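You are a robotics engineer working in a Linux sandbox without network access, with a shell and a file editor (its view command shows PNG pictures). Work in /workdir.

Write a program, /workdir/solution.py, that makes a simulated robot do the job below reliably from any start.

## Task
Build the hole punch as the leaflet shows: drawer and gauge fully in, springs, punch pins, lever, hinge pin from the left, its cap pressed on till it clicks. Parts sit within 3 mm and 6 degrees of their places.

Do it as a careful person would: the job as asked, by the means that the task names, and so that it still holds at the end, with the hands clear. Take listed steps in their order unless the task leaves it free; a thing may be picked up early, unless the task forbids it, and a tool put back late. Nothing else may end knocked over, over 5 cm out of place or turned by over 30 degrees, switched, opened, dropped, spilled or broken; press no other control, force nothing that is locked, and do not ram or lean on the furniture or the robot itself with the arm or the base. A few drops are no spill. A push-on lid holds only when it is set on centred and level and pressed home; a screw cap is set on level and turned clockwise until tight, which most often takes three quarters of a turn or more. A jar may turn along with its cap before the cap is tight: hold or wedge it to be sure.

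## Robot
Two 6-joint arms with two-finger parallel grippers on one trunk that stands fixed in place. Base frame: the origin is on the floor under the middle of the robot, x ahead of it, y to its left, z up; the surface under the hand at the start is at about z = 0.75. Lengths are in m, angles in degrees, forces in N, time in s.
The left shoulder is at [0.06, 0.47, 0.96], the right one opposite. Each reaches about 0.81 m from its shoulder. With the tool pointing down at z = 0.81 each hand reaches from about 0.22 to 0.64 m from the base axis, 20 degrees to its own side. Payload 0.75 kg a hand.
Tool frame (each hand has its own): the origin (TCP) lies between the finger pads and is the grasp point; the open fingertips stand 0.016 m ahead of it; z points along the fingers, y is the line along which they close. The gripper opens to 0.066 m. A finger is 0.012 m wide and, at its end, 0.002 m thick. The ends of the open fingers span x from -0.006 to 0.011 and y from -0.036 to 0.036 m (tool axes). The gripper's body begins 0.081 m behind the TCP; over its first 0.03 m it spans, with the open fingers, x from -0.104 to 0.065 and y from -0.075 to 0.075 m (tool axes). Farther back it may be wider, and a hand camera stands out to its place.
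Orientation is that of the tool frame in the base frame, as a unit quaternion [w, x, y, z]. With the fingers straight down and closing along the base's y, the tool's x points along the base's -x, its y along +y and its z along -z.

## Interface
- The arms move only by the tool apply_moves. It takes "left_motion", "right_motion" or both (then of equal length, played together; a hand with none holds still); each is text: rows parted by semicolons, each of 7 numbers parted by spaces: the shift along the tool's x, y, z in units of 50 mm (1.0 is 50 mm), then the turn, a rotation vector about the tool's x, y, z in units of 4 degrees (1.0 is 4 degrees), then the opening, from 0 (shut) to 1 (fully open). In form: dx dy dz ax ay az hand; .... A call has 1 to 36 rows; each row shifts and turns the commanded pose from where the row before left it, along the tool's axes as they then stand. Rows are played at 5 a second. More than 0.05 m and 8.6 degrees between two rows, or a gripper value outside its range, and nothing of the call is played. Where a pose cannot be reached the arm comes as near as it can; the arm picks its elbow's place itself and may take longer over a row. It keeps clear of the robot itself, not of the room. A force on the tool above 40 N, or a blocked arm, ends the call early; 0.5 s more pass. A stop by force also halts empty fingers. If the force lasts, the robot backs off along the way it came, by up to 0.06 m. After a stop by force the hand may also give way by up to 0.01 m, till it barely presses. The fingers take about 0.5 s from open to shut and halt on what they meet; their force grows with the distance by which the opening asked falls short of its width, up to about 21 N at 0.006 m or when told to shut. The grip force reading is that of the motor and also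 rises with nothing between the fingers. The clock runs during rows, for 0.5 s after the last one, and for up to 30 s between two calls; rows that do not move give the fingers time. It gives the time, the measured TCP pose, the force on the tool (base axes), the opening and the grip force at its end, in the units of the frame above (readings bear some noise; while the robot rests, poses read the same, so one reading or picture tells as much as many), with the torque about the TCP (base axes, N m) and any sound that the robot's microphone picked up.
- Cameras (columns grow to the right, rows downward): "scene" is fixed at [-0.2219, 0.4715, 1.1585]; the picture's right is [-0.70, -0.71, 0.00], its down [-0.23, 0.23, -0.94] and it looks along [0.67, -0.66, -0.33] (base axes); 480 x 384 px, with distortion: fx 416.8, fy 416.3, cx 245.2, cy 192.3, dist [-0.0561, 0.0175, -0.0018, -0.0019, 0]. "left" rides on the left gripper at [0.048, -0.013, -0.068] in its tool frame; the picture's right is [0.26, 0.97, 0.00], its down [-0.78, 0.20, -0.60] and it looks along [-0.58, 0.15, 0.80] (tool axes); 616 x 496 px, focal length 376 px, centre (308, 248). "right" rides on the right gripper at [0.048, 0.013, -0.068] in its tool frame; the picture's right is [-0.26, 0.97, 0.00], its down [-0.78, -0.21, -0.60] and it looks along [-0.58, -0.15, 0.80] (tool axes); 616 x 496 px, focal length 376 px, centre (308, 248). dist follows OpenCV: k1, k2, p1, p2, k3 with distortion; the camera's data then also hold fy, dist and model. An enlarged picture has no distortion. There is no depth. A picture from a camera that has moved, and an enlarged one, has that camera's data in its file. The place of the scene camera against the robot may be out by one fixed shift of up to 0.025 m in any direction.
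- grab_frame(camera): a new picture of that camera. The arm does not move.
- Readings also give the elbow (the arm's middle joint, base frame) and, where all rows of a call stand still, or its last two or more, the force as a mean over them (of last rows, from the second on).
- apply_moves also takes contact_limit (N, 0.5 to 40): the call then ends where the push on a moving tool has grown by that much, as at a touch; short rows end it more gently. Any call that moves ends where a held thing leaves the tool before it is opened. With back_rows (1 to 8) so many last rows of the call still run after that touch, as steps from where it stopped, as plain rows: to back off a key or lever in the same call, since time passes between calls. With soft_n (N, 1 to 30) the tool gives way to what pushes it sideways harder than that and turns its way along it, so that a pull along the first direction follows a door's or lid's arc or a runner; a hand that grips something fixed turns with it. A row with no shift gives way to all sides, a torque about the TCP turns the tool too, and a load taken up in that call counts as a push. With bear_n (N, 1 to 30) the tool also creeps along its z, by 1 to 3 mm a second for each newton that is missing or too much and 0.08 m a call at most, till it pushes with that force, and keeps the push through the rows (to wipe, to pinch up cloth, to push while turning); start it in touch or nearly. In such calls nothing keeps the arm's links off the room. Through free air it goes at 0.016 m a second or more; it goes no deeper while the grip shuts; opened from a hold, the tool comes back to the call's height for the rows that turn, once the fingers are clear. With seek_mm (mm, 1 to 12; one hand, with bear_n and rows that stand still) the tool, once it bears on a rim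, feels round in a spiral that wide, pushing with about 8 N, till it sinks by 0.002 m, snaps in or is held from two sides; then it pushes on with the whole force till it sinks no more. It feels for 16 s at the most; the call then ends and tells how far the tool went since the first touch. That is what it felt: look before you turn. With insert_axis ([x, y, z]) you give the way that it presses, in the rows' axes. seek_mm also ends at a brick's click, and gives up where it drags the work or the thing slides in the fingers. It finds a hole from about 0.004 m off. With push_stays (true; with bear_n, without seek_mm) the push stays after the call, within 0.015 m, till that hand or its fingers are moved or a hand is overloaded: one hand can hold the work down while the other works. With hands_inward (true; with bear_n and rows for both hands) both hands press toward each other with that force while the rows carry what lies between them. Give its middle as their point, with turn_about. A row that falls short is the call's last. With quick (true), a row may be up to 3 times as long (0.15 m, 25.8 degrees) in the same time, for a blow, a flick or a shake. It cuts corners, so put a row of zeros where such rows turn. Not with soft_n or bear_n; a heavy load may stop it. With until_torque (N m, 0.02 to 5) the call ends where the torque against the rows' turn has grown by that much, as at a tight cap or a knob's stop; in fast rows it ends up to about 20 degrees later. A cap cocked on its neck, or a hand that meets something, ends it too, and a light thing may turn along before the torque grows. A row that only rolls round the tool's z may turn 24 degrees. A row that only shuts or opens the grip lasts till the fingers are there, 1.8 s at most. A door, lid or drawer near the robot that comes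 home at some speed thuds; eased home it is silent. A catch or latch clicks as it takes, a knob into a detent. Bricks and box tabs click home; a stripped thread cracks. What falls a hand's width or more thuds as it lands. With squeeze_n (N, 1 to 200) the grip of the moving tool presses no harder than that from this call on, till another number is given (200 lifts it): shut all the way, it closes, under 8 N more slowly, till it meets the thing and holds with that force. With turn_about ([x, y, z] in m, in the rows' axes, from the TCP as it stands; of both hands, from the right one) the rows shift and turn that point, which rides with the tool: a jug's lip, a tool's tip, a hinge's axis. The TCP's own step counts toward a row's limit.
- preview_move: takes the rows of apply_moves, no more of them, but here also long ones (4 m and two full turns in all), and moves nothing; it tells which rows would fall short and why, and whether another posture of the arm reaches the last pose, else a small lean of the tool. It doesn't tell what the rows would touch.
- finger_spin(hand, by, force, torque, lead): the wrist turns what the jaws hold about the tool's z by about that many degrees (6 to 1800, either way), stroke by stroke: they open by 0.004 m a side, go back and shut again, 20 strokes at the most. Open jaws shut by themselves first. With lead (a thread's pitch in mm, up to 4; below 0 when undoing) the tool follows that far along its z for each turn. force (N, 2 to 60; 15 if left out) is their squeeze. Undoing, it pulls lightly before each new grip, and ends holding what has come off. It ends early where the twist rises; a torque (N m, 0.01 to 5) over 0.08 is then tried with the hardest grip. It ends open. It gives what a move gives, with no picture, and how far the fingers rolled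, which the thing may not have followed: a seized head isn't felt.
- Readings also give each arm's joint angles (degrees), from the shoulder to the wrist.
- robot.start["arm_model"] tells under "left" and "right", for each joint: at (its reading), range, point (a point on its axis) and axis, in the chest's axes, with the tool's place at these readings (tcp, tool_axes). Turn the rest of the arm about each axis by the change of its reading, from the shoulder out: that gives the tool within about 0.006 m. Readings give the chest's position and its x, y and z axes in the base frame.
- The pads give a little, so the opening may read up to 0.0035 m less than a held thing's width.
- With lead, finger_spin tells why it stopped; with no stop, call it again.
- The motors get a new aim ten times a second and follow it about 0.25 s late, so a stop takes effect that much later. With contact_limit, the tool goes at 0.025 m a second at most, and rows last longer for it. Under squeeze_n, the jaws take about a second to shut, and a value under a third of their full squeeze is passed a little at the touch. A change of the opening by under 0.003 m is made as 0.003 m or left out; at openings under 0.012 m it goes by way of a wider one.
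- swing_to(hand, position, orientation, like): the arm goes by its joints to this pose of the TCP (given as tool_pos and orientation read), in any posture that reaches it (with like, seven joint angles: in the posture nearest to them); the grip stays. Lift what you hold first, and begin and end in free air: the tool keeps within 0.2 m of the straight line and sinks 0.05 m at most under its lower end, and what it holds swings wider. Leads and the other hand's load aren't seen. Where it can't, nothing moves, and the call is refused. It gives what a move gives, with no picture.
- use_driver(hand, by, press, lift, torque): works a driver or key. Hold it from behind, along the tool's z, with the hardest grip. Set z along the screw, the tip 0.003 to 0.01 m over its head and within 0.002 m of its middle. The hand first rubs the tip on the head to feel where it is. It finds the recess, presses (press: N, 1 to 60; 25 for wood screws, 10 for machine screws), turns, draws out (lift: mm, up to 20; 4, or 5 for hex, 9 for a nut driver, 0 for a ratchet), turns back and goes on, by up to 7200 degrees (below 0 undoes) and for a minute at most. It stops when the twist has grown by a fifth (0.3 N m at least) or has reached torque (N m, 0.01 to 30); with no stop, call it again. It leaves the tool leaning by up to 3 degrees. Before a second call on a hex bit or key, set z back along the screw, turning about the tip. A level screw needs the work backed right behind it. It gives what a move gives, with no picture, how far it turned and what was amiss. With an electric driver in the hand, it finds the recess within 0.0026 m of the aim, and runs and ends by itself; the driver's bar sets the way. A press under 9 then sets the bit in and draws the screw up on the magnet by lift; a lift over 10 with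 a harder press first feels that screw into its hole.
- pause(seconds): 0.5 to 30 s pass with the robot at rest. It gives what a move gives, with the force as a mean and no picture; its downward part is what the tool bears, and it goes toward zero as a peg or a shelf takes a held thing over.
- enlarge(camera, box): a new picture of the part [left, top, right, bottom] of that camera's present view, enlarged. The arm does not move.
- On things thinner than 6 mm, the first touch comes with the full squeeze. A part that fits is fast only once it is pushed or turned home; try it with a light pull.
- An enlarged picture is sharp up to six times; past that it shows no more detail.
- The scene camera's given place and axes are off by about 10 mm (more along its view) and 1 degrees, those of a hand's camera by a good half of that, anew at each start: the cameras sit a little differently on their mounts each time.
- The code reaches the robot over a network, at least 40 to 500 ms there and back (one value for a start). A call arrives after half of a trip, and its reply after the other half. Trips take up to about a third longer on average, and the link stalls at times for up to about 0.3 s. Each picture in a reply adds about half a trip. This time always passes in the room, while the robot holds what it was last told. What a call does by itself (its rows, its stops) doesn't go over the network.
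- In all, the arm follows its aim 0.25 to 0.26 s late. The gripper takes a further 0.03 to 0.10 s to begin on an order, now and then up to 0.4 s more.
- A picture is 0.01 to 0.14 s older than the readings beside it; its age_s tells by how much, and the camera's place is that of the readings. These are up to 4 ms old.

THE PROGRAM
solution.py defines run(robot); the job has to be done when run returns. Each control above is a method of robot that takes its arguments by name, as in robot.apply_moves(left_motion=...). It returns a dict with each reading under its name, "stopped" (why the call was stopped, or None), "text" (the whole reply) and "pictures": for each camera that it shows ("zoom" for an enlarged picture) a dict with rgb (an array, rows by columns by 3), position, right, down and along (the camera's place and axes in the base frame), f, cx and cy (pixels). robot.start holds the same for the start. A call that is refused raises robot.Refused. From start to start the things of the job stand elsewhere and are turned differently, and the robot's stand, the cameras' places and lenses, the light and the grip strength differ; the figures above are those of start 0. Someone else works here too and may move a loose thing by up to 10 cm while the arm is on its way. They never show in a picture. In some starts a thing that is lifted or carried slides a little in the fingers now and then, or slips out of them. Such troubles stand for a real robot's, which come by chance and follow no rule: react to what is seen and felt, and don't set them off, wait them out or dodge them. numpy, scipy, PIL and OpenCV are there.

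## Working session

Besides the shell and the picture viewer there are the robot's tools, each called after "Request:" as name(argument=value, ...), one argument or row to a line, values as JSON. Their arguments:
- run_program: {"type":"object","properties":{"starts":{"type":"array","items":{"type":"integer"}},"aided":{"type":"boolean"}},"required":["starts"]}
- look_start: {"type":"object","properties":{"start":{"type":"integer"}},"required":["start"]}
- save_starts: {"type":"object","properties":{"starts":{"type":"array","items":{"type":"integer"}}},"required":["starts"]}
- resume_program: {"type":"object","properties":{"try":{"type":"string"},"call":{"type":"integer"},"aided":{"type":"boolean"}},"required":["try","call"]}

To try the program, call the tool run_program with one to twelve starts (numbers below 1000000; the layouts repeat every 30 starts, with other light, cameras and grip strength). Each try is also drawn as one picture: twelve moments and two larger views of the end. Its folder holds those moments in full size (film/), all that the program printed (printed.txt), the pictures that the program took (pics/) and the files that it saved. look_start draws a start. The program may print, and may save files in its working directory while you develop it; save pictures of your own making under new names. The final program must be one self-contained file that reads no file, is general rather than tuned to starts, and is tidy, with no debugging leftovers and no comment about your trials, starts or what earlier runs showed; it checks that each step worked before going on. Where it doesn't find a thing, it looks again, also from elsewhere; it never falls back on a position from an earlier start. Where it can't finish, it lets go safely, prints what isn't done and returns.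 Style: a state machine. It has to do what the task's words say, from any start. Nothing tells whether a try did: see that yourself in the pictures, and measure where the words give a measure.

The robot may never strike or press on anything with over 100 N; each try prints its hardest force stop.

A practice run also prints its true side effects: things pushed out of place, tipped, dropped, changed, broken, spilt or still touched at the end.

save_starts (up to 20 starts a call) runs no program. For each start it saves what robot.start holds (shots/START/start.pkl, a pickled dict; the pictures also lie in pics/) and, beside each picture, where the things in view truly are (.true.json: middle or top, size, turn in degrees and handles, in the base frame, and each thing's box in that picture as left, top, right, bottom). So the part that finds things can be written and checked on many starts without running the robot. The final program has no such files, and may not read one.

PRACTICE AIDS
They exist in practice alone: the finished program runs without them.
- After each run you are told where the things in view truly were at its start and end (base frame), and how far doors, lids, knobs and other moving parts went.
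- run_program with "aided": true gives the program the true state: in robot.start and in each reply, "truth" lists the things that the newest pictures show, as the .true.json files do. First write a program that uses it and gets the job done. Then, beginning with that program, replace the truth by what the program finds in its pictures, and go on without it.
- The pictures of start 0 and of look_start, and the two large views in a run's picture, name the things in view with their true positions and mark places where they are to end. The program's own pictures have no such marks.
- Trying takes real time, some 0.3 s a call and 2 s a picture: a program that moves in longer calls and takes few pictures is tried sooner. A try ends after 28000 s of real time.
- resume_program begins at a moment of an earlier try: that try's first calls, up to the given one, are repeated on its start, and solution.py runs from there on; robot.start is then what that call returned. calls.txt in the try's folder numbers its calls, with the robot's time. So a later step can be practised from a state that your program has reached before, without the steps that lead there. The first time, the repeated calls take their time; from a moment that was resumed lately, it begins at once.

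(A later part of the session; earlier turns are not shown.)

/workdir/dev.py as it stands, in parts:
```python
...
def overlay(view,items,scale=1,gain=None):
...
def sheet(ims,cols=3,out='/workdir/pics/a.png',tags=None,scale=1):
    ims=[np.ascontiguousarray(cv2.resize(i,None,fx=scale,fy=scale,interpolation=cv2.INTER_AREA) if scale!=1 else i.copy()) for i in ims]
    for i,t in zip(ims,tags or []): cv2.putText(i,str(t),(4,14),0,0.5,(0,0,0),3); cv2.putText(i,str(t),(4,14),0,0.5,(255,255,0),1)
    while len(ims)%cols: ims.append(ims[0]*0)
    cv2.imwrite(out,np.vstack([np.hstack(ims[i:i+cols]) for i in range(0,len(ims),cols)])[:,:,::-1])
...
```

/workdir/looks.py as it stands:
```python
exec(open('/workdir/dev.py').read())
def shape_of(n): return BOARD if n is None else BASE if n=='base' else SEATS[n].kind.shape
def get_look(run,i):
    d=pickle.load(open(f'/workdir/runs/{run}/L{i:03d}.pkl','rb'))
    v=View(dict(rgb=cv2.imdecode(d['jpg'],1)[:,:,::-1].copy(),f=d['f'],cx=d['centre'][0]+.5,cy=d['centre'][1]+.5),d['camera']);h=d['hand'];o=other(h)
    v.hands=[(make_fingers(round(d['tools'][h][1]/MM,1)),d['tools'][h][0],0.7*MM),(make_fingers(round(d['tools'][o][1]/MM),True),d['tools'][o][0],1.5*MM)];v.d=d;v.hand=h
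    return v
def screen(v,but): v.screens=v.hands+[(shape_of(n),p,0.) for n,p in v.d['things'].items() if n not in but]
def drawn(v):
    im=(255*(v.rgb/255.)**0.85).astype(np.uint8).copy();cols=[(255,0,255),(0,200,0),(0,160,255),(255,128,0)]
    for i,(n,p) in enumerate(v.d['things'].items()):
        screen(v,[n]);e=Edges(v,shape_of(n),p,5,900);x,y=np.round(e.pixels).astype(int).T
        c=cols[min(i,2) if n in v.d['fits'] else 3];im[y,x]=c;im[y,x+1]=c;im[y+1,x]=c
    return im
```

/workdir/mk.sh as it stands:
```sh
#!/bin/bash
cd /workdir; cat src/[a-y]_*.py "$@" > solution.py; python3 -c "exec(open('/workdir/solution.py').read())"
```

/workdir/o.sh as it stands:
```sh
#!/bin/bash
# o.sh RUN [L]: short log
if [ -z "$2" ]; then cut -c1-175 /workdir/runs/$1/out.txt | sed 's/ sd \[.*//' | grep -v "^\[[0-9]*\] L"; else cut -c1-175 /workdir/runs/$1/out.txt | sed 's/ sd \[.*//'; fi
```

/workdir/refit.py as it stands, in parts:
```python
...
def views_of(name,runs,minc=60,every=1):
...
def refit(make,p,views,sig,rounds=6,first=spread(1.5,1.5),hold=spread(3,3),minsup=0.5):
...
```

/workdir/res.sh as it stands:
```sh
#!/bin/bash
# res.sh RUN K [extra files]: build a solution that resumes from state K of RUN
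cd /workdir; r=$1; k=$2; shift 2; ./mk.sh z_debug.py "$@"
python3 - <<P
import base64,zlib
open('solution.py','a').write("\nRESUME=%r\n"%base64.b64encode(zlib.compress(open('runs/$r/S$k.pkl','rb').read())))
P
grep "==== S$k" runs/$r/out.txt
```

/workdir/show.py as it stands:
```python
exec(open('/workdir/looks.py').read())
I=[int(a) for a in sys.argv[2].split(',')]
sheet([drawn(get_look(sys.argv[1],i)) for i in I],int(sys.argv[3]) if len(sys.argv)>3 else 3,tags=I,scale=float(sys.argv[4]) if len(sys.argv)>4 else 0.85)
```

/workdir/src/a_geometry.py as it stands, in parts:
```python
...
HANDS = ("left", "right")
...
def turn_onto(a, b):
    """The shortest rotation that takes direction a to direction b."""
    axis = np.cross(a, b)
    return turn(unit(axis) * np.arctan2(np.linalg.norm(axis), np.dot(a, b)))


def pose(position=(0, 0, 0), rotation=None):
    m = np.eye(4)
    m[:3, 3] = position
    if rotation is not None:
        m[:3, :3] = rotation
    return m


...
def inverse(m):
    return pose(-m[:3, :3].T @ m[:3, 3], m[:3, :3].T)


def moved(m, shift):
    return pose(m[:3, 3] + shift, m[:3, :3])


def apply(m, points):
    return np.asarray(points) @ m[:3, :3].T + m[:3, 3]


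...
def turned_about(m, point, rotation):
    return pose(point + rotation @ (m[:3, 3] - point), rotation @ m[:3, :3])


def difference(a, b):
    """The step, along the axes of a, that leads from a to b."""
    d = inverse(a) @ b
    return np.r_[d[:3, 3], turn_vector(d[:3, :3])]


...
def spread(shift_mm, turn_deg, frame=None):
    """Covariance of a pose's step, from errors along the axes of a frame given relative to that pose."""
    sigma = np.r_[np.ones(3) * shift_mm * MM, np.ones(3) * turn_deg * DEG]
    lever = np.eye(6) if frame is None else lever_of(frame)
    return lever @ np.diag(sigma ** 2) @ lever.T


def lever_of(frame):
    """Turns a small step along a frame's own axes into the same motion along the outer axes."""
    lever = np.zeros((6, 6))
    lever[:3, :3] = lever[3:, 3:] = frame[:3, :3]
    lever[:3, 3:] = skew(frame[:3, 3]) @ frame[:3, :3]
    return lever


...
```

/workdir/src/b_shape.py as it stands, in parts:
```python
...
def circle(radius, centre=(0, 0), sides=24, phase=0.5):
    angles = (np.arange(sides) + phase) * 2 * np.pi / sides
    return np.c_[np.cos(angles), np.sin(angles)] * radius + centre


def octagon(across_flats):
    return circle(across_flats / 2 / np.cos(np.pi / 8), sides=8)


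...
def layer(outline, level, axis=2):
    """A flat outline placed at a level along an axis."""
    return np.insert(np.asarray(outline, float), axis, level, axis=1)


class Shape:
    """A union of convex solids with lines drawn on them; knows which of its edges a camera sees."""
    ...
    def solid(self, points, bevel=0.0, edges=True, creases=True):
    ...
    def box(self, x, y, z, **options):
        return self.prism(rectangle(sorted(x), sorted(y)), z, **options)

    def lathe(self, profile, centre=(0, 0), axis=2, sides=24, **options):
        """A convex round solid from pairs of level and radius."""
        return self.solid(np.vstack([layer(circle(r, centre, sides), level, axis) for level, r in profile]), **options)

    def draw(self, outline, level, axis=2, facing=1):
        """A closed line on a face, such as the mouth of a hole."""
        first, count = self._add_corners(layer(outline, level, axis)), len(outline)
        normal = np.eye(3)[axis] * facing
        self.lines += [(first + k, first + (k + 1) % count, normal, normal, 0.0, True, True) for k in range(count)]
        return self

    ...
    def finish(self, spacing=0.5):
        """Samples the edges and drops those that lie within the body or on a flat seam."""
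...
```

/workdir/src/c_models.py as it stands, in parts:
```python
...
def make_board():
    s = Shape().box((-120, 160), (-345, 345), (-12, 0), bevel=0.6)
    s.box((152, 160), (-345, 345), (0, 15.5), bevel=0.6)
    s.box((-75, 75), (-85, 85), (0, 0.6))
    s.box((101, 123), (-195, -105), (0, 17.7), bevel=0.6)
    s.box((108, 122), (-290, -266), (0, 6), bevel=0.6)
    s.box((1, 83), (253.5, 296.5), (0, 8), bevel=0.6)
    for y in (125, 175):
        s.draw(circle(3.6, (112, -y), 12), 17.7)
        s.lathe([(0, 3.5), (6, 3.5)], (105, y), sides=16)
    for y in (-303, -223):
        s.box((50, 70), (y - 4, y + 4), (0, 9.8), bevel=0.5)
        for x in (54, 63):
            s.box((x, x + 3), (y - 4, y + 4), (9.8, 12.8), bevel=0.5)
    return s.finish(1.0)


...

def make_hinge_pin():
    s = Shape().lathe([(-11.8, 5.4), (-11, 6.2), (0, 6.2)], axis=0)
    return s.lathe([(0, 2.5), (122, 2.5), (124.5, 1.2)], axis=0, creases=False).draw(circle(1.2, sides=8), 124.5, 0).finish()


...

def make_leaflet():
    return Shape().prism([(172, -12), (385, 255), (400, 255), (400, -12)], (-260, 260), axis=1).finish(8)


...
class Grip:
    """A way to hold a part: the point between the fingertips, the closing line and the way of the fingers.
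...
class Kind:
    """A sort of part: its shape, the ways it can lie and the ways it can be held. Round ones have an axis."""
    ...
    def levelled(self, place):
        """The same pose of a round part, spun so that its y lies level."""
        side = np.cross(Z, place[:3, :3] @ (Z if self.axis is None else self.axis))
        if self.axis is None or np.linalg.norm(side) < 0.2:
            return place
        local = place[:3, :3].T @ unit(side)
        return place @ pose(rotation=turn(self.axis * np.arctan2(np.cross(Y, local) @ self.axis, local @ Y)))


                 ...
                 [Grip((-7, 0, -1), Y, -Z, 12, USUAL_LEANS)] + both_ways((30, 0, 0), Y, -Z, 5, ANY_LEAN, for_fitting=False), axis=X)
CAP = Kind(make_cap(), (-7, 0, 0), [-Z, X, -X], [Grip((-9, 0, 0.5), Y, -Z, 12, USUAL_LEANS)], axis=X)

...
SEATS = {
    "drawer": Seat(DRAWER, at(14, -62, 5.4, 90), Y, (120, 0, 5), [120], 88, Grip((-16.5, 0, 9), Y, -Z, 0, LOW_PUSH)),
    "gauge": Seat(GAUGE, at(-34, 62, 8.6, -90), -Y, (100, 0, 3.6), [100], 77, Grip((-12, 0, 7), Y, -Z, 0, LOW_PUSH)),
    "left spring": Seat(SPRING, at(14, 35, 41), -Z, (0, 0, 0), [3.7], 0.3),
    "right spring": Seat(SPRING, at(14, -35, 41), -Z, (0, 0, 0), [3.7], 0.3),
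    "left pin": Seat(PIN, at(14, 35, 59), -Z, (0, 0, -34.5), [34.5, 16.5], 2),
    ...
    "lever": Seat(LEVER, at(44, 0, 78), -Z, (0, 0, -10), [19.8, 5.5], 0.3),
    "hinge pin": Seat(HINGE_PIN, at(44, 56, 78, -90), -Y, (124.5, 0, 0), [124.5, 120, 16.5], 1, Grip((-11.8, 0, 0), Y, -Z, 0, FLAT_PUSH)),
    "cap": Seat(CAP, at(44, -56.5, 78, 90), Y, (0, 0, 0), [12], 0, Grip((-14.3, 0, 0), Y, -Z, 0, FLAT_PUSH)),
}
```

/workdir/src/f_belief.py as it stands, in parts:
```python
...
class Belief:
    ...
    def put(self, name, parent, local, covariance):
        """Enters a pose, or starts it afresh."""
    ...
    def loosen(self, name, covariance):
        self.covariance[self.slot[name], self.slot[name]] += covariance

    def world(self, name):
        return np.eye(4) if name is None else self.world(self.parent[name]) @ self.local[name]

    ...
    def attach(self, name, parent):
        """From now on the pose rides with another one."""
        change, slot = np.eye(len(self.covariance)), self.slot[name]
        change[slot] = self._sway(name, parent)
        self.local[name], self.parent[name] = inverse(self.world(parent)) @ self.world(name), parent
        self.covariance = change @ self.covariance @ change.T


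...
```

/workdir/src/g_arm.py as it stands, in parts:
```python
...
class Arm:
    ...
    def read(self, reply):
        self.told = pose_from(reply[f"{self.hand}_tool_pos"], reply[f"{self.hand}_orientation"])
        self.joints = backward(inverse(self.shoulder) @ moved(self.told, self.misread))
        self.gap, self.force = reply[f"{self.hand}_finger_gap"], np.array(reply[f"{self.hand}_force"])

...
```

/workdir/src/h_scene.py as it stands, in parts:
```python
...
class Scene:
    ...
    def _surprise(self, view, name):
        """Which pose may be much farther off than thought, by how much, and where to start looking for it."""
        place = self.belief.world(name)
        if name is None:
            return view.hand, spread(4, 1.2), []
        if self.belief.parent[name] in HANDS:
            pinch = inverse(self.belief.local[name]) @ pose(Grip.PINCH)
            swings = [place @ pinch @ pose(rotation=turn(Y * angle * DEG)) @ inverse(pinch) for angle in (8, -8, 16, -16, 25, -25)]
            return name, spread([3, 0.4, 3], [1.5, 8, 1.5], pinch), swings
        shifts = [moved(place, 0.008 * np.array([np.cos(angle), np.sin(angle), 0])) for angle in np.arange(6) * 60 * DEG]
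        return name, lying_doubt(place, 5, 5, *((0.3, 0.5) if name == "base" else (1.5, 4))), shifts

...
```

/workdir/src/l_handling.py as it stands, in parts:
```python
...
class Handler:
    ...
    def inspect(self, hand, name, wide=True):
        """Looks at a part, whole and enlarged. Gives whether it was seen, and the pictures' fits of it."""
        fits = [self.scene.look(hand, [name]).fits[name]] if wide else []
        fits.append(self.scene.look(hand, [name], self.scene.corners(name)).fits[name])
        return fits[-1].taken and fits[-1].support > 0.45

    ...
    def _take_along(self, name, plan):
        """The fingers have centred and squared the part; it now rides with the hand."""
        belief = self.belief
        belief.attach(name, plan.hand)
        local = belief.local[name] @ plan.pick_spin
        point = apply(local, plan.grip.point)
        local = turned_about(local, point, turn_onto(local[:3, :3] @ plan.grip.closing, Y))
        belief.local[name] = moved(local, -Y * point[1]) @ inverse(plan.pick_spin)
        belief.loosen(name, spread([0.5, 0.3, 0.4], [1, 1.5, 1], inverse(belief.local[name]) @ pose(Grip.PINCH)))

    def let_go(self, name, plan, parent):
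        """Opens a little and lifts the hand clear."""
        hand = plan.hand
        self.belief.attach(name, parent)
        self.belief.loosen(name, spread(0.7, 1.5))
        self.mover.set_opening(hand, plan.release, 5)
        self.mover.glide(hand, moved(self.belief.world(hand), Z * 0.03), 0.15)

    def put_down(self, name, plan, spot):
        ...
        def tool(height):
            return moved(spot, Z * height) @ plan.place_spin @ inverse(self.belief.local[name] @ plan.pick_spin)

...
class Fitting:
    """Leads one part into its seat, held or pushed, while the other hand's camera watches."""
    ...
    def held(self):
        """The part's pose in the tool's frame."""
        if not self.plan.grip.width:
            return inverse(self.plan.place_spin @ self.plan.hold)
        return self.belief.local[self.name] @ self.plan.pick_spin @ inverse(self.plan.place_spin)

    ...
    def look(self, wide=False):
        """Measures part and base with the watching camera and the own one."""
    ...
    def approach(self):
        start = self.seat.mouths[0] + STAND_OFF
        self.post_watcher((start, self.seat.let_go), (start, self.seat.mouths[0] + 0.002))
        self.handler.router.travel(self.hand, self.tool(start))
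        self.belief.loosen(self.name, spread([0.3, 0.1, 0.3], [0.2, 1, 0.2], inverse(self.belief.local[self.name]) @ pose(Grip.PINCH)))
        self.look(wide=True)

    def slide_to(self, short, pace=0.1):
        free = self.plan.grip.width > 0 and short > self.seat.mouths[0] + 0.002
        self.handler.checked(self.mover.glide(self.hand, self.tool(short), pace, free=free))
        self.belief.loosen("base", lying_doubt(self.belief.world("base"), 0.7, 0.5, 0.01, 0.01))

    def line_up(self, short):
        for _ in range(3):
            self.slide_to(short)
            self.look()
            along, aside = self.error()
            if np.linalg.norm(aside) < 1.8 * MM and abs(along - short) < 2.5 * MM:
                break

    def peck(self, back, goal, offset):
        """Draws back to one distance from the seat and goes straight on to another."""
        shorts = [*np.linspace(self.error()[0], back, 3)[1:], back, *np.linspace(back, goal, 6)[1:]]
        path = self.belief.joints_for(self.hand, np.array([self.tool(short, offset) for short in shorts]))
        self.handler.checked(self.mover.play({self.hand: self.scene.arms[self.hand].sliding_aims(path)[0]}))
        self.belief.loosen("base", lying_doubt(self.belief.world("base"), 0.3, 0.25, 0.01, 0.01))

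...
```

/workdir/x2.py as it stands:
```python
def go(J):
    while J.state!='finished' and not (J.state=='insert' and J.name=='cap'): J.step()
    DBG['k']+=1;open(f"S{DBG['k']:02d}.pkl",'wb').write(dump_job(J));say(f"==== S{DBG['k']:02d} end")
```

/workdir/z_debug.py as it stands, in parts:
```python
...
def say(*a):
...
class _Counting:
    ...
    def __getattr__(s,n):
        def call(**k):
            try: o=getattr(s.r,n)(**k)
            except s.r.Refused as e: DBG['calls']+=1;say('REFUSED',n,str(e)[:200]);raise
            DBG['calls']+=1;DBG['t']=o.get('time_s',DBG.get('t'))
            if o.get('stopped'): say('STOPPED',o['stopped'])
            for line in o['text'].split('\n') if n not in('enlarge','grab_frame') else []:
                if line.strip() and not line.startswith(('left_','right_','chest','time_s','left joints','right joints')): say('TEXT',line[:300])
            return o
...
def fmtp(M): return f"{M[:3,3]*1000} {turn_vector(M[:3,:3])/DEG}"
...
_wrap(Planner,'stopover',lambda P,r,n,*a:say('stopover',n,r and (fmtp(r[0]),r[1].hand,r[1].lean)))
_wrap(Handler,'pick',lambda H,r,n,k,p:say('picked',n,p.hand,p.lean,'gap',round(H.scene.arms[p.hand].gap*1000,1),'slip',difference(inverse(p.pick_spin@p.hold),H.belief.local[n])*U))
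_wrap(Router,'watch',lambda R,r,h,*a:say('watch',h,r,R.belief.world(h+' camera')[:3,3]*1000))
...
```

View /workdir/pics/b.png

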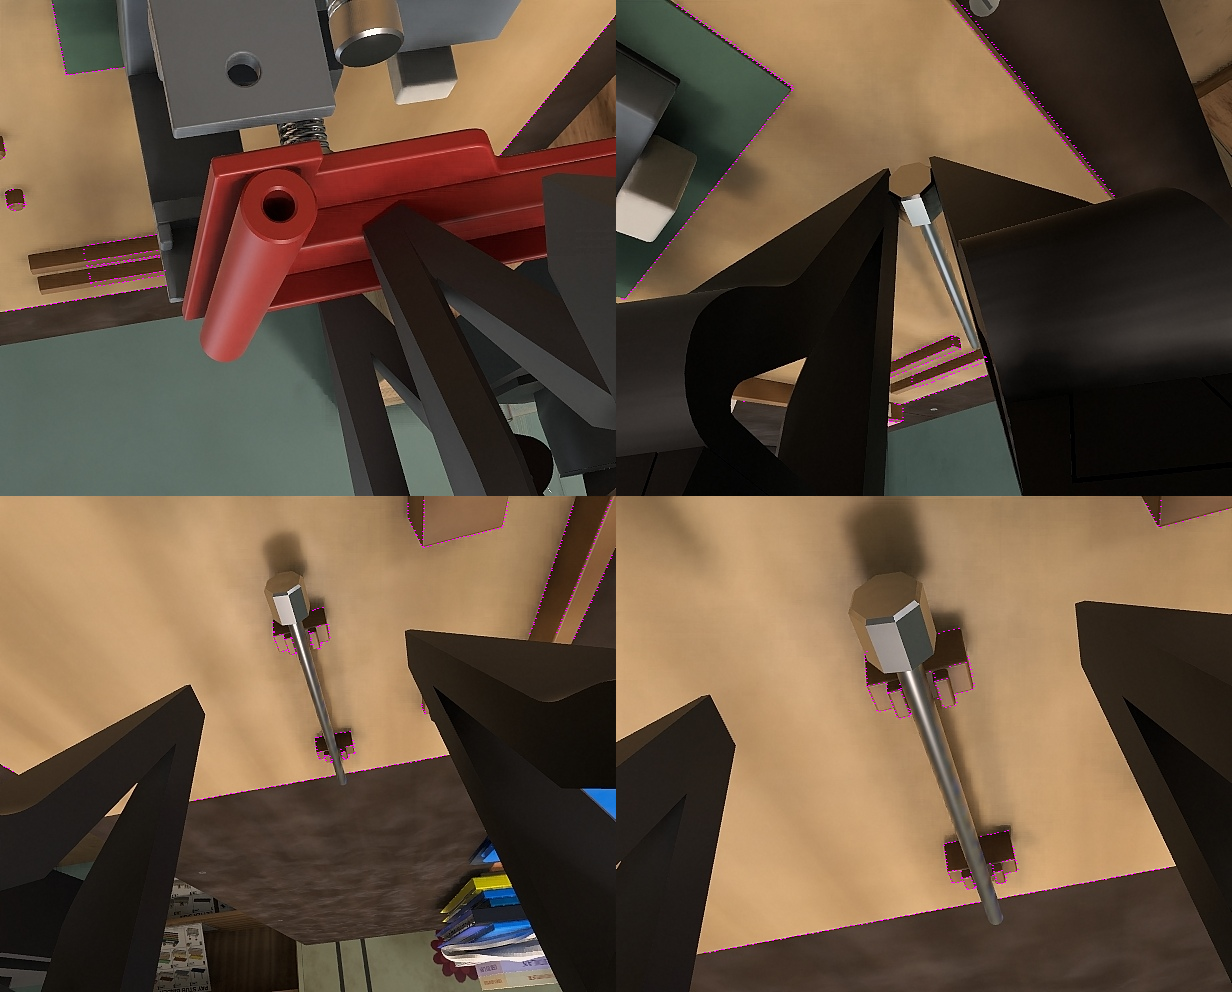

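View /workdir/pics/a.png

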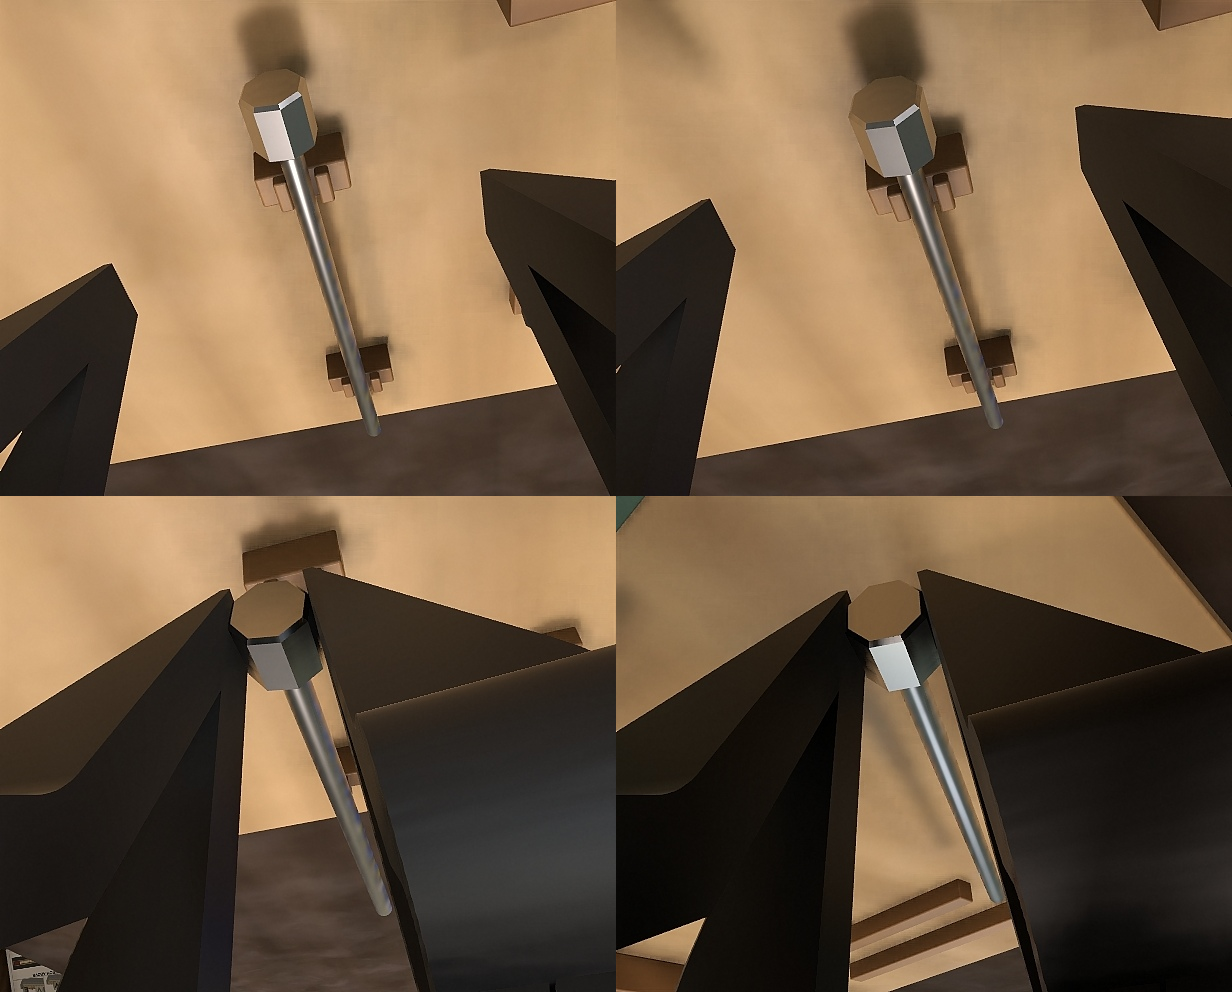

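```bash
cd /workdir; sed -i 's/b1=83,/b1=106,/' r2.py; python3 r2.py | tail -1 | grep -o "b0.*bo=[^,]*"; python3 - <<'E'
s=open('/workdir/src/c_models.py').read()
s=s.replace("    s.box((1, 83), (253.5, 296.5), (0, 8), bevel=0.6)\n","    s.box((9, 109), (253, 261), (0, 8), bevel=0.6).box((9, 109), (289, 297), (0, 8), bevel=0.6)\n")
s=s.replace("(0, 15.5), bevel","(0, 15.4), bevel").replace("(-85, 85), (0, 0.6))","(-85, 85), (0, 1))").replace("for x in (54, 63):\n            s.box((x, x + 3),","for x in (54, 63.3):\n            s.box((x, x + 2.7),")
open('/workdir/src/c_models.py','w').write(s)
E
./res.sh 028_start0 28 x2.py
```

```text
b0=9.02(0.28), b1=105.48(0.23), bi=13.95(0.06), bo=22.11(0.06)
[303] ==== S28 choose right pin ('right', 20) cpu 8 t 607.7
```

Request:
resume_program(
  try="028_start0",
  call=303,
)

```text
start 0: the program ran to its end; ended at 901 s after 134 calls; force stops 0; side effects: punch cap is still touched; picture: runs/030_start0/film.png
truly, at the start (base frame, m): chip drawer middle [0.339, -0.333, 0.771], turned 48.0 degrees; paper gauge middle [0.293, 0.213, 0.773], turned -90.0 degrees; return spring middle [0.492, 0.041, 0.771], turned 38.0 degrees; punch pin middle [0.492, -0.103, 0.783], turned -168.0 degrees; return spring middle [0.48, 0.125, 0.771], turned -90.0 degrees; punch pin middle [0.508, -0.177, 0.783], turned -115.0 degrees; punch lever middle [0.429, 0.225, 0.779], turned -90.0 degrees; hinge pin middle [0.434, -0.316, 0.774], turned 0.0 degrees; pin cap middle [0.49, -0.328, 0.774], turned -157.0 degrees; punch base middle [0.375, -0.05, 0.806], turned -90.0 degrees; punch parts board middle [0.395, -0.05, 0.765], turned -90.0 degrees; punch leaflet middle [0.663, -0.062, 0.883], turned -88.0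 degrees; index card middle [0.66, 0.32, 0.751], turned -87.0 degrees
truly, at the end (base frame, m): chip drawer middle [0.389, -0.062, 0.775], turned -90.0 degrees; paper gauge middle [0.341, -0.031, 0.782], turned -90.0 degrees; return spring middle [0.389, -0.084, 0.812], turned 25.0 degrees; punch pin middle [0.389, -0.014, 0.808], turned 164.0 degrees; return spring middle [0.39, -0.013, 0.812], turned -90.0 degrees; punch pin middle [0.389, -0.084, 0.808], turned -147.0 degrees; punch lever middle [0.374, -0.05, 0.838], turned -90.0 degrees; hinge pin middle [0.419, -0.049, 0.84], turned 0.0 degrees; pin cap middle [0.486, -0.327, 0.802], turned 174.0 degrees; punch base middle [0.375, -0.049, 0.806], turned -90.0 degrees; punch parts board middle [0.395, -0.05, 0.765], turned -90.0 degrees; punch leaflet middle [0.663, -0.062, 0.883], turned -88.0 degrees; manila folder middle [0.729, -0.558, 0.757], turned -97.0 degrees; white-clipped folder middle [0.745, -0.545, 0.763], turned -98.0 degrees; white-clipped folder cover middle [0.739, -0.558, 0.766], turned to -0.0 degrees (shut 0.0, open 182.0); navy folder middle [0.732, -0.585, 0.752], turned -97.0 degrees
truly, parts that move: white-clipped folder cover turns from 0 (shut) to 182 (open) degrees: -0 at the start, -0 to -0 on the way, -0 at the end; manila folder cover turns from 0 (shut) to 182 (open) degrees: -0 at the start, -0 to -0 on the way, -0 at the end
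```

```bash
cd /workdir; sed -i 's/(9, 109)/(9, 105.5)/g' src/c_models.py; ./o.sh 030_start0 | cut -c1-150; ./o.sh 030_start0 L | grep "L2[0-9][0-9]" | tail -22 | cut -c1-140
```

```text
[305] ==== S28 choose right pin ('right', 20) cpu 0 t 612.1
[305] ==== S29 pick lever ('left', 28) cpu 0 t 612.1
[317] picked lever left 28 gap 49.5 slip [-0.85  0.   -0.04 -0.12 -0.36 -0.12]
[317] ==== S30 insert lever ('left', 28) cpu 1 t 638.8
[318] watch right True [  73.67 -218.24  161.76]
[324]    look short 26.7 aside [-2.71 -0.24] rot [-0.49 -2.72  0.24] F [-5.9 11.7 -2.7]
[325]    peck 15.3 short 17.6 aside [ 1.88 -1.92] rot [-0.22 -0.13  0.34] F [-8.5 15.8  2.9]
[326]    peck 15.3 short 18.0 aside [0.99 2.98] rot [ 0.64 -0.22 -0.08] F [ 1.6 -4.8  4.9]
[327]    peck 15.3 short 18.3 aside [ 0.18 -0.39] rot [ 0.1  -0.22  0.06] F [ 0.5 -3.   3.9]
[328]    peck 15.3 short 14.8 aside [-0.1   0.39] rot [ 0.39 -0.2   0.28] F [ 1.6 -3.6  2.2]
[330]    look short 15.8 aside [-0.55 -0.11] rot [ 0.19 -2.75  0.37] F [ 1.6 -3.6  2.2]
[331]    slide_to 10.5 short 9.3 aside [-1.73 -0.15] rot [0.   0.15 0.47] F [-6.4 13.2 -2.5]
[333]    look short 9.5 aside [-1.51  0.17] rot [-0.02  0.11  0.36] F [-6.4 13.2 -2.5]
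[334]    peck 1.0 short 3.1 aside [0.71 0.84] rot [ 0.25 -0.05  0.05] F [ 0.9 -2.8  5.8]
[336]    look short 3.7 aside [0.81 0.68] rot [ 0.05 -2.36  0.16] F [ 0.9 -2.8  5.8]
[337]    slide_to 10.5 short 8.5 aside [0.3  0.24] rot [-0.03  0.33  0.05] F [  6.9 -10.9  -1.5]
[339]    look short 8.7 aside [0.39 0.02] rot [0.03 0.05 0.09] F [  6.9 -10.9  -1.5]
[340]    peck 1.0 short 0.1 aside [ 0.61 -0.12] rot [ 0.08 -0.25  0.29] F [ 5.2 -9.   4.2]
[342]    look short -0.1 aside [ 0.42 -0.14] rot [ 0.04 -0.49  0.23] F [ 5.2 -9.   4.2]
[344] ==== S31 check lever ('left', 28) cpu 5 t 690.2
[348] check lever choose [-0.11  0.42 -0.21] [-0.08 -0.46 -0.06] base [-0.37  1.08  0.18] [ 0.04 -0.06  0.23]
[348] ==== S32 choose lever ('left', 28) cpu 6 t 690.2
[348] ==== S33 relay hinge pin None cpu 6 t 690.2
[348] stopover hinge pin ('[-84.99 124.03   6.14] [-0.9   1.56 60.  ]', 'right', 20)
[361] picked hinge pin right 20 gap 11.4 slip [ 0.21  0.    1.12  0.12 -0.47 -0.18]
[368] ==== S34 choose hinge pin ('right', 20) cpu 13 t 755.3
[368] ==== S35 pick hinge pin ('left', 20) cpu 13 t 755.3
[380] picked hinge pin left 20 gap 11.1 slip [-0.83  0.14 -0.87  0.08  1.47  0.27]
[380] ==== S36 insert hinge pin ('left', 20) cpu 14 t 783.5
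[381] watch right True [  11.15 -106.89  339.28]
[389]    look short 138.0 aside [0.39 2.35] rot [ 0.06 -1.    0.22] F [ 1.2 -0.4 -1.7]
[390]    slide_to 129.5 short 131.1 aside [-0.99 -0.6 ] rot [0.25 0.26 0.07] F [-5.6  4.3 -1.8]
[392]    look short 130.5 aside [-1.1  -0.55] rot [0.35 0.29 0.09] F [-5.6  4.3 -1.8]
[393]    peck 120.0 short 120.5 aside [-0.49 -0.39] rot [-0.02  0.21  0.1 ] F [-6.5  5.6  1.8]
[395]    look short 119.8 aside [-0.13 -0.47] rot [0.05 0.29 0.07] F [-6.5  5.6  1.8]
[396]    peck 115.5 short 115.3 aside [ 0.5  -0.15] rot [-0.11  0.01  0.12] F [-8.3  6.2  0. ]
[398]    look short 114.5 aside [ 0.57 -0.17] rot [-0.11  0.05  0.07] F [-8.3  6.2  0. ]
[399]    slide_to 21.5 short 22.3 aside [0.03 0.36] rot [-0.29  0.46  0.09] F [-0.3  1.9 -0.6]
[401]    look short 22.2 aside [0.33 0.52] rot [-0.17  0.22  0.03] F [-0.3  1.9 -0.6]
[402]    peck 12.0 short 12.2 aside [ 1.33 -0.21] rot [-0.36  0.28 -0.07] F [-9.7 10.8  1.2]
[404]    look short 11.9 aside [1.18 0.01] rot [-0.21  0.18 -0.01] F [-9.7 10.8  1.2]
[405]    slide_to 1.0 short 1.5 aside [1.09 0.19] rot [-0.31  0.34 -0.03] F [-3.1  3.6 -0.9]
[407]    look short 1.5 aside [ 1.26 -0.05] rot [-0.14  0.29 -0.01] F [-3.1  3.6 -0.9]
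[409] ==== S37 check hinge pin ('left', 20) cpu 18 t 845.6
[413] check hinge pin push [-1.23  0.29 -0.21] [-0.39  0.87  0.11] base [0.   1.   0.22] [ 0.02 -0.02  0.09]
[413] ==== S38 push hinge pin ('left', 20) cpu 19 t 845.6
[414] TEXT right hand out of reach, approached as far as the arm can: row 19 (row 19: the arm would meet the other arm; short by 0.007 m and 2.0 degre
[415] REFUSED swing_to it found no way there; nothing moved
[415] watch right False [ 82.95  56.57 283.28]
[420]    slide_to -2.0 short -1.0 aside [ 3.12 -0.05] rot [-0.59  0.1  -0.51] F [ 0.5 -0.3 -0.1]
[422]    look short -0.5 aside [2.81 0.09] rot [-0.89  0.14 -0.71] F [ 0.5 -0.3 -0.1]
[423]    slide_to 11.5 short 9.7 aside [-0.28  2.33] rot [-0.13  0.05  0.32] F [-4.4  2.   0.2]
[423] pushed hinge pin left 70 [0. 0. 0.] [0. 0. 0.] base [-0.11  1.2   0.22] [ 0.01 -0.01 -0.38]
[423] ==== S39 choose hinge pin ('left', 70) cpu 20 t 872.1
[423] ==== S40 pick cap ('right', 20) cpu 20 t 872.1
[437] picked cap right 20 gap 11.4 slip [-1.11  0.42  0.1   0.75  0.04  0.12]
[437] ==== S41 end
[403] L200 right z5.0 
[404] L201 left z4.1 board:0.93/258(0.3,0.1d) base:0.76/128(0.3,0.1d)
[406] L202 right z5.0 
[407] L203 left z4.1 board:0.93/246(0.2,0.1d) base:0.76/132(0.2,0.1d)
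[410] L204 left z1.0 board:0.96/373(0.2,0.0d) base:0.81/283(0.4,0.4d) hinge pin:0.75/62(0.7,0.4d)
[411] L205 left z1.5 board:0.95/329(0.0,0.0d) base:0.79/358(0.1,0.0d) hinge pin:0.78/94(0.9,0.5d)
[412] L206 right z1.0 board:0.94/211(0.1,0.0d)
[413] L207 right z2.9 board:0.93/138(0.2,0.1d)
[418] L208 left z1.0 board:0.89/200(0.3,0.1d) base:0.82/205(0.3,0.1d)
[421] L209 left z1.0 board:0.88/199(0.2,0.0d) base:0.80/191(0.3,0.3d)
[422] L210 left z2.0 board:0.87/132(0.1,0.0d) base:0.86/119(0.2,0.2d)
[425] L211 right z1.0 board:0.92/490(0.6,0.2d) base:0.78/231(0.3,0.7d) cap:0.63/49(0.9,0.6d)
[426] L212 right z3.0 board:0.83/143(0.2,0.1d) cap:0.51/129(1.4,0.6d)
[428] L213 right z2.8 board:0.77/121(0.4,0.1d) cap:0.66/148(5.1,3.1d)
[437] L214 right z2.9 board:0.86/115(0.5,0.2d) cap:0.51/114(1.0,0.8d)
```

```bash
cd /workdir; python3 show.py 030_start0 212,213,214,205 2 1
```

```text
(no output)
```

View /workdir/pics/a.png

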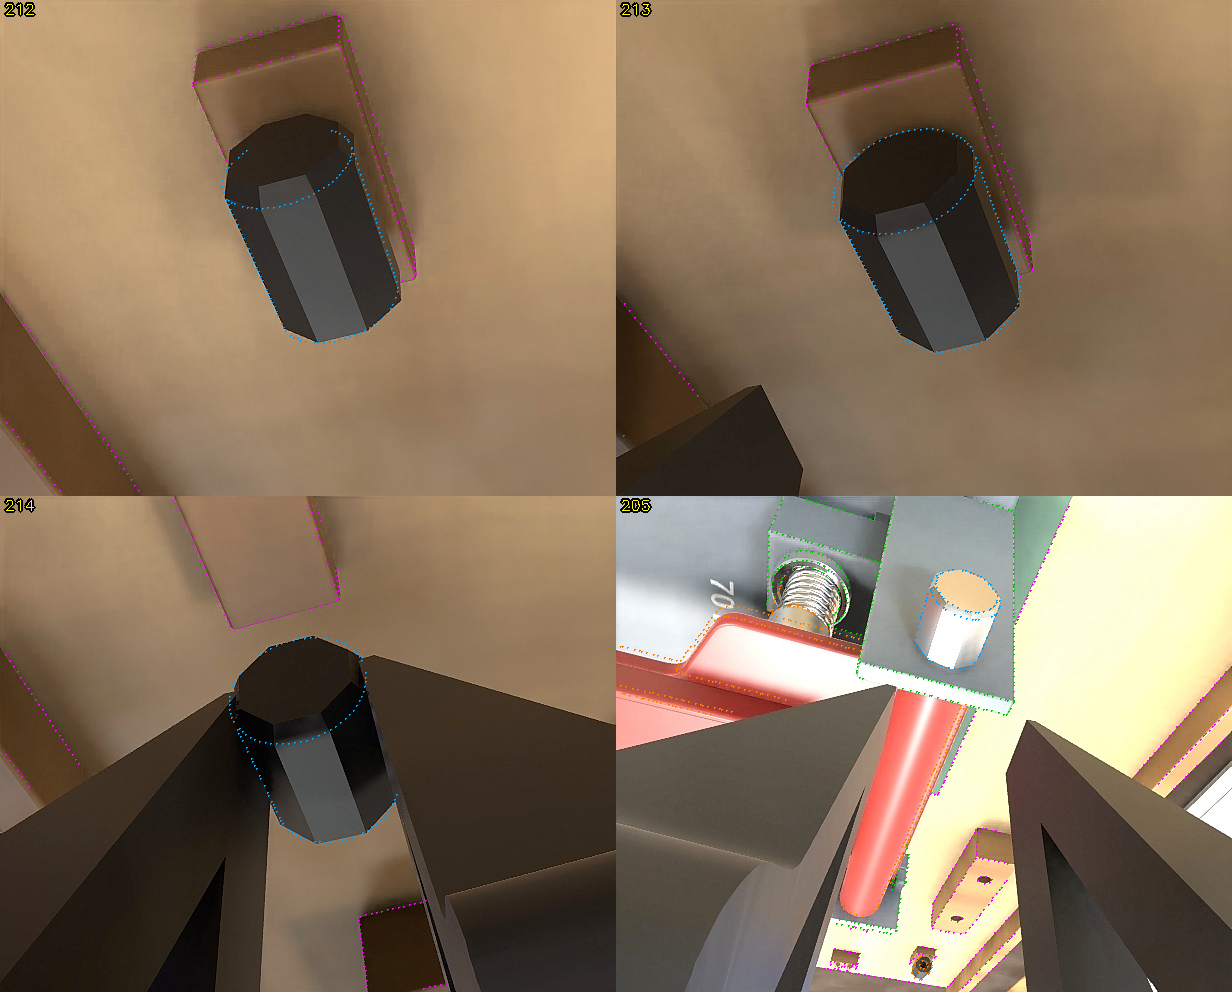

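```bash
cd /workdir; cat > r3.py <<'E'
exec(open('/workdir/refit.py').read())
def octo(prof): return np.vstack([layer(octagon(w),x,0) for x,w in prof])
def hinge(p):
    s=Shape().solid(octo([(-p['k'],p['w2']),(-p['k1'],p['w']),(0,p['w'])]))
    return s.lathe([(0,p['r']),(p['t'],p['r']),(p['L'],p['r2'])],axis=0,creases=False).draw(circle(p['r2'],sides=8),p['L'],0)
def cap(p):
    return Shape().solid(octo([(-p['k'],p['w2']),(-p['k1'],p['w']),(0,p['w'])])).draw(octagon(p['b']),0,0)
V=views_of('hinge pin',['028_start0','029_start0','030_start0'],40)
p,s=refit(hinge,dict(k=12,k1=11,w=12,w2=10.4,r=2.5,t=122,L=124.5,r2=1.3),V,dict(w=0.1,L=0.3),6,spread(1,[8,1,1]),spread(2,[15,2,2]))
print([(v.tag,round(float(v.sup),2)) for v in V]);ims=[overlay(V[i],[(s,V[i].place)],1) for i in(-4,-7,-8)]
V=views_of('cap',['030_start0'],30)
p,s=refit(cap,dict(k=16,k1=14.8,w=12,w2=10,b=6),V,dict(w=0.05,k=0.1,b=0),6,spread(1.5,[5,2,2]),spread(3,[10,4,4]))
print([(v.tag,round(float(v.sup),2)) for v in V]);ims+=[overlay(V[i],[(s,V[i].place)],1) for i in(1,2,3)]
sheet(ims,3,scale=0.85)
E
python3 r3.py
```

```text
0 support 0.798 used 27 / 27 step 1.10
1 support 0.829 used 27 / 27 step 0.45
2 support 0.829 used 27 / 27 step 0.62
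3 support 0.835 used 27 / 27 step 0.11
4 support 0.830 used 27 / 27 step 0.21
5 support 0.834 used 27 / 27 step 0.24
k=11.58(0.05), k1=10.81(0.05), w=12.06(0.04), w2=10.84(0.05), r=2.45(0.01), t=120.88(0.80), L=124.48(0.30), r2=0.48(0.52)
[('028/207', 0.79), ('028/208', 0.88), ('028/209', 0.91), ('028/210', 0.88), ('029/179', 0.78), ('029/180', 0.87), ('029/181', 0.91), ('029/182', 0.88), ('029/183', 0.75), ('029/184', 0.83), ('030/177', 0.79), ('030/178', 0.89), ('030/179', 0.9), ('030/180', 0.87), ('030/181', 0.81), ('030/182', 0.88), ('030/183', 0.76), ('030/184', 0.77), ('030/185', 0.73), ('030/186', 0.82), ('030/190', 0.79), ('030/191', 0.85), ('030/193', 0.83), ('030/195', 0.87), ('030/197', 0.89), ('030/204', 0.75), ('030/205', 0.82)]
0 support 0.755 used 4 / 4 step 0.38
1 support 0.803 used 4 / 4 step 0.18
2 support 0.797 used 4 / 4 step 0.05
3 support 0.817 used 4 / 4 step 0.04
4 support 0.828 used 4 / 4 step 0.03
5 support 0.833 used 4 / 4 step 0.03
k=15.79(0.08), k1=14.23(0.10), w=12.07(0.04), w2=10.23(0.10)
[('030/211', 0.83), ('030/212', 0.84), ('030/213', 0.87), ('030/214', 0.79)]
```

View /workdir/pics/a.png

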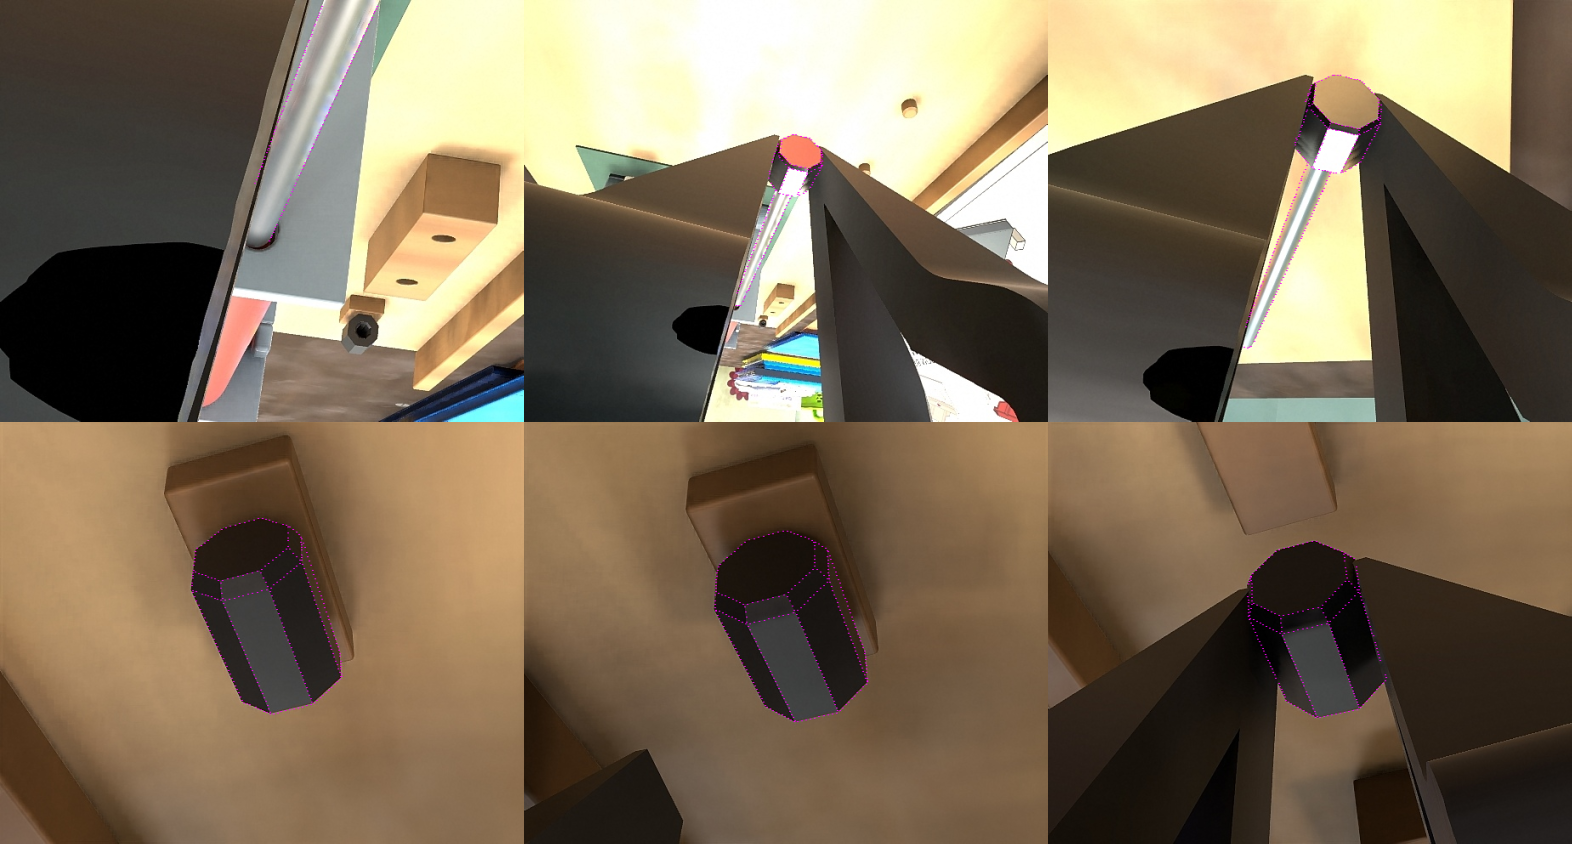

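```bash
cd /workdir; python3 - <<'E'
s=open('src/c_models.py').read()
a=s.index('def make_hinge_pin');b=s.index('def make_leaflet')
s=s[:a]+'''def octagonal(profile):
    """An eight-sided solid along x from pairs of level and width across the flats."""
    return Shape().solid(np.vstack([layer(octagon(width), level, 0) for level, width in profile]))


def make_hinge_pin():
    s = octagonal([(-11.7, 10.8), (-10.9, 12.05), (0, 12.05)])
    return s.lathe([(0, 2.47), (121.5, 2.47), (124.5, 1.1)], axis=0, creases=False).draw(circle(1.1, sides=8), 124.5, 0).finish()


def make_cap():
    return octagonal([(-15.9, 10.2), (-14.3, 12.05), (0, 12.05)]).draw(octagon(6), 0, 0).finish()


'''+s[b:]
s=s.replace("Grip((-14.3, 0, 0)","Grip((-15.9, 0, 0)").replace("Grip((-11.8, 0, 0)","Grip((-11.7, 0, 0)").replace("Kind(make_cap(), (-7, 0, 0)","Kind(make_cap(), (-8.5, 0, 0)")
s=s.replace("if self.axis is None or np.linalg.norm(side) < 0.2:","if self.axis is not Z or np.linalg.norm(side) < 0.2:")
open('src/c_models.py','w').write(s)
s=open('src/l_handling.py').read()
a=s.index('        belief = self.belief\n        belief.attach(name, plan.hand)');b=s.index('    def let_go')
s=s[:a]+'''        belief, unspin = self.belief, lever_of(inverse(plan.pick_spin))
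        local = inverse(belief.world(plan.hand)) @ belief.world(name) @ plan.pick_spin
        point = apply(local, plan.grip.point)
        local = moved(turned_about(local, point, turn_onto(local[:3, :3] @ plan.grip.closing, Y)), -Y * point[1])
        doubt = unspin @ belief.doubt(name, plan.hand) @ unspin.T
        belief.put(name, plan.hand, local, doubt + spread([0.5, 0.3, 0.4], [1, 1.5, 1], inverse(local) @ pose(Grip.PINCH)))

'''+s[b:]
s=s.replace("inverse(self.belief.local[name] @ plan.pick_spin)","inverse(self.belief.local[name])").replace("self.belief.local[self.name] @ self.plan.pick_spin @ inverse(self.plan.place_spin)","self.belief.local[self.name] @ inverse(self.plan.place_spin)")
open('src/l_handling.py','w').write(s)
s=open('z_debug.py').read()
s=s.replace("difference(inverse(p.pick_spin@p.hold)","difference(inverse(p.hold)")
open('z_debug.py','w').write(s)
E
cat > x3.py <<'E'
def go(J):
    B=J.belief;S=J.scene
    say('spin',fmtp(J.plan.pick_spin),fmtp(J.plan.place_spin))
    B.loosen('cap',spread(1,[5,2,2]));J.handler.inspect('right','cap',False)
    F=Fitting(J.handler,'cap',J.seat,J.plan)
    def pin():
        B.loosen('hinge pin',spread([3,0.1,0.1],[3,.1,.1]))
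        for h in HANDS: S.look(h,['hinge pin'])
        say('pin',fmtp(inverse(SEATS['hinge pin'].pose)@B.local['hinge pin']))
    F.approach()
    F.line_up(0.017)
    F.peck(0.0155,0.0075,np.zeros(2));F.look();pin()
    F.slide_to(0.004);F.look();pin()
    F.slide_to(0.001);F.look();pin()
E
./res.sh 030_start0 41 x3.py
```

```text
[437] ==== S41 end
```

Request:
resume_program(
  try="030_start0",
  call=437,
)

```text
refused: call: 1 to 436 in that try
```

```bash
cd /workdir; sed -i "s/except s.r.Refused as e: DBG\['calls'\]+=1;say/except s.r.Refused as e: say/" z_debug.py; ./res.sh 030_start0 41 x3.py; tail -2 runs/030_start0/calls.txt | cut -c1-150
```

```text
[437] ==== S41 end
435 900.4 s apply_moves
436 900.6 s enlarge
```

Request:
resume_program(
  try="030_start0",
  call=436,
)

```text
start 0: the program ran to its end; ended at 951 s after 34 calls; force stops 0; side effects: punch cap is still touched; picture: runs/031_start0/film.png
truly, at the start (base frame, m): chip drawer middle [0.339, -0.333, 0.771], turned 48.0 degrees; paper gauge middle [0.293, 0.213, 0.773], turned -90.0 degrees; return spring middle [0.492, 0.041, 0.771], turned 38.0 degrees; punch pin middle [0.492, -0.103, 0.783], turned -168.0 degrees; return spring middle [0.48, 0.125, 0.771], turned -90.0 degrees; punch pin middle [0.508, -0.177, 0.783], turned -115.0 degrees; punch lever middle [0.429, 0.225, 0.779], turned -90.0 degrees; hinge pin middle [0.434, -0.316, 0.774], turned 0.0 degrees; pin cap middle [0.49, -0.328, 0.774], turned -157.0 degrees; punch base middle [0.375, -0.05, 0.806], turned -90.0 degrees; punch parts board middle [0.395, -0.05, 0.765], turned -90.0 degrees; punch leaflet middle [0.663, -0.062, 0.883], turned -88.0 degrees; index card middle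 [0.66, 0.32, 0.751], turned -87.0 degrees
truly, at the end (base frame, m): chip drawer middle [0.382, -0.089, 0.775], turned -127.0 degrees; paper gauge middle [0.361, -0.035, 0.782], turned -127.0 degrees; return spring middle [0.368, -0.106, 0.812], turned -12.0 degrees; punch pin middle [0.41, -0.05, 0.808], turned 127.0 degrees; return spring middle [0.411, -0.05, 0.812], turned -127.0 degrees; punch pin middle [0.368, -0.106, 0.808], turned 175.0 degrees; punch lever middle [0.377, -0.068, 0.838], turned -127.0 degrees; hinge pin middle [0.472, -0.027, 0.767], turned -146.0 degrees; pin cap middle [0.418, -0.115, 0.84], turned -27.0 degrees; punch base middle [0.378, -0.07, 0.806], turned -127.0 degrees; punch parts board middle [0.395, -0.05, 0.765], turned -90.0 degrees; punch leaflet middle [0.663, -0.062, 0.883], turned -88.0 degrees
truly, parts that move: white-clipped folder cover turns from 0 (shut) to 182 (open) degrees: -0 at the start, -0 to -0 on the way, -0 at the end; navy folder cover turns from 0 (shut) to 182 (open) degrees: -0 at the start, -0 to -0 on the way, -0 at the end
```

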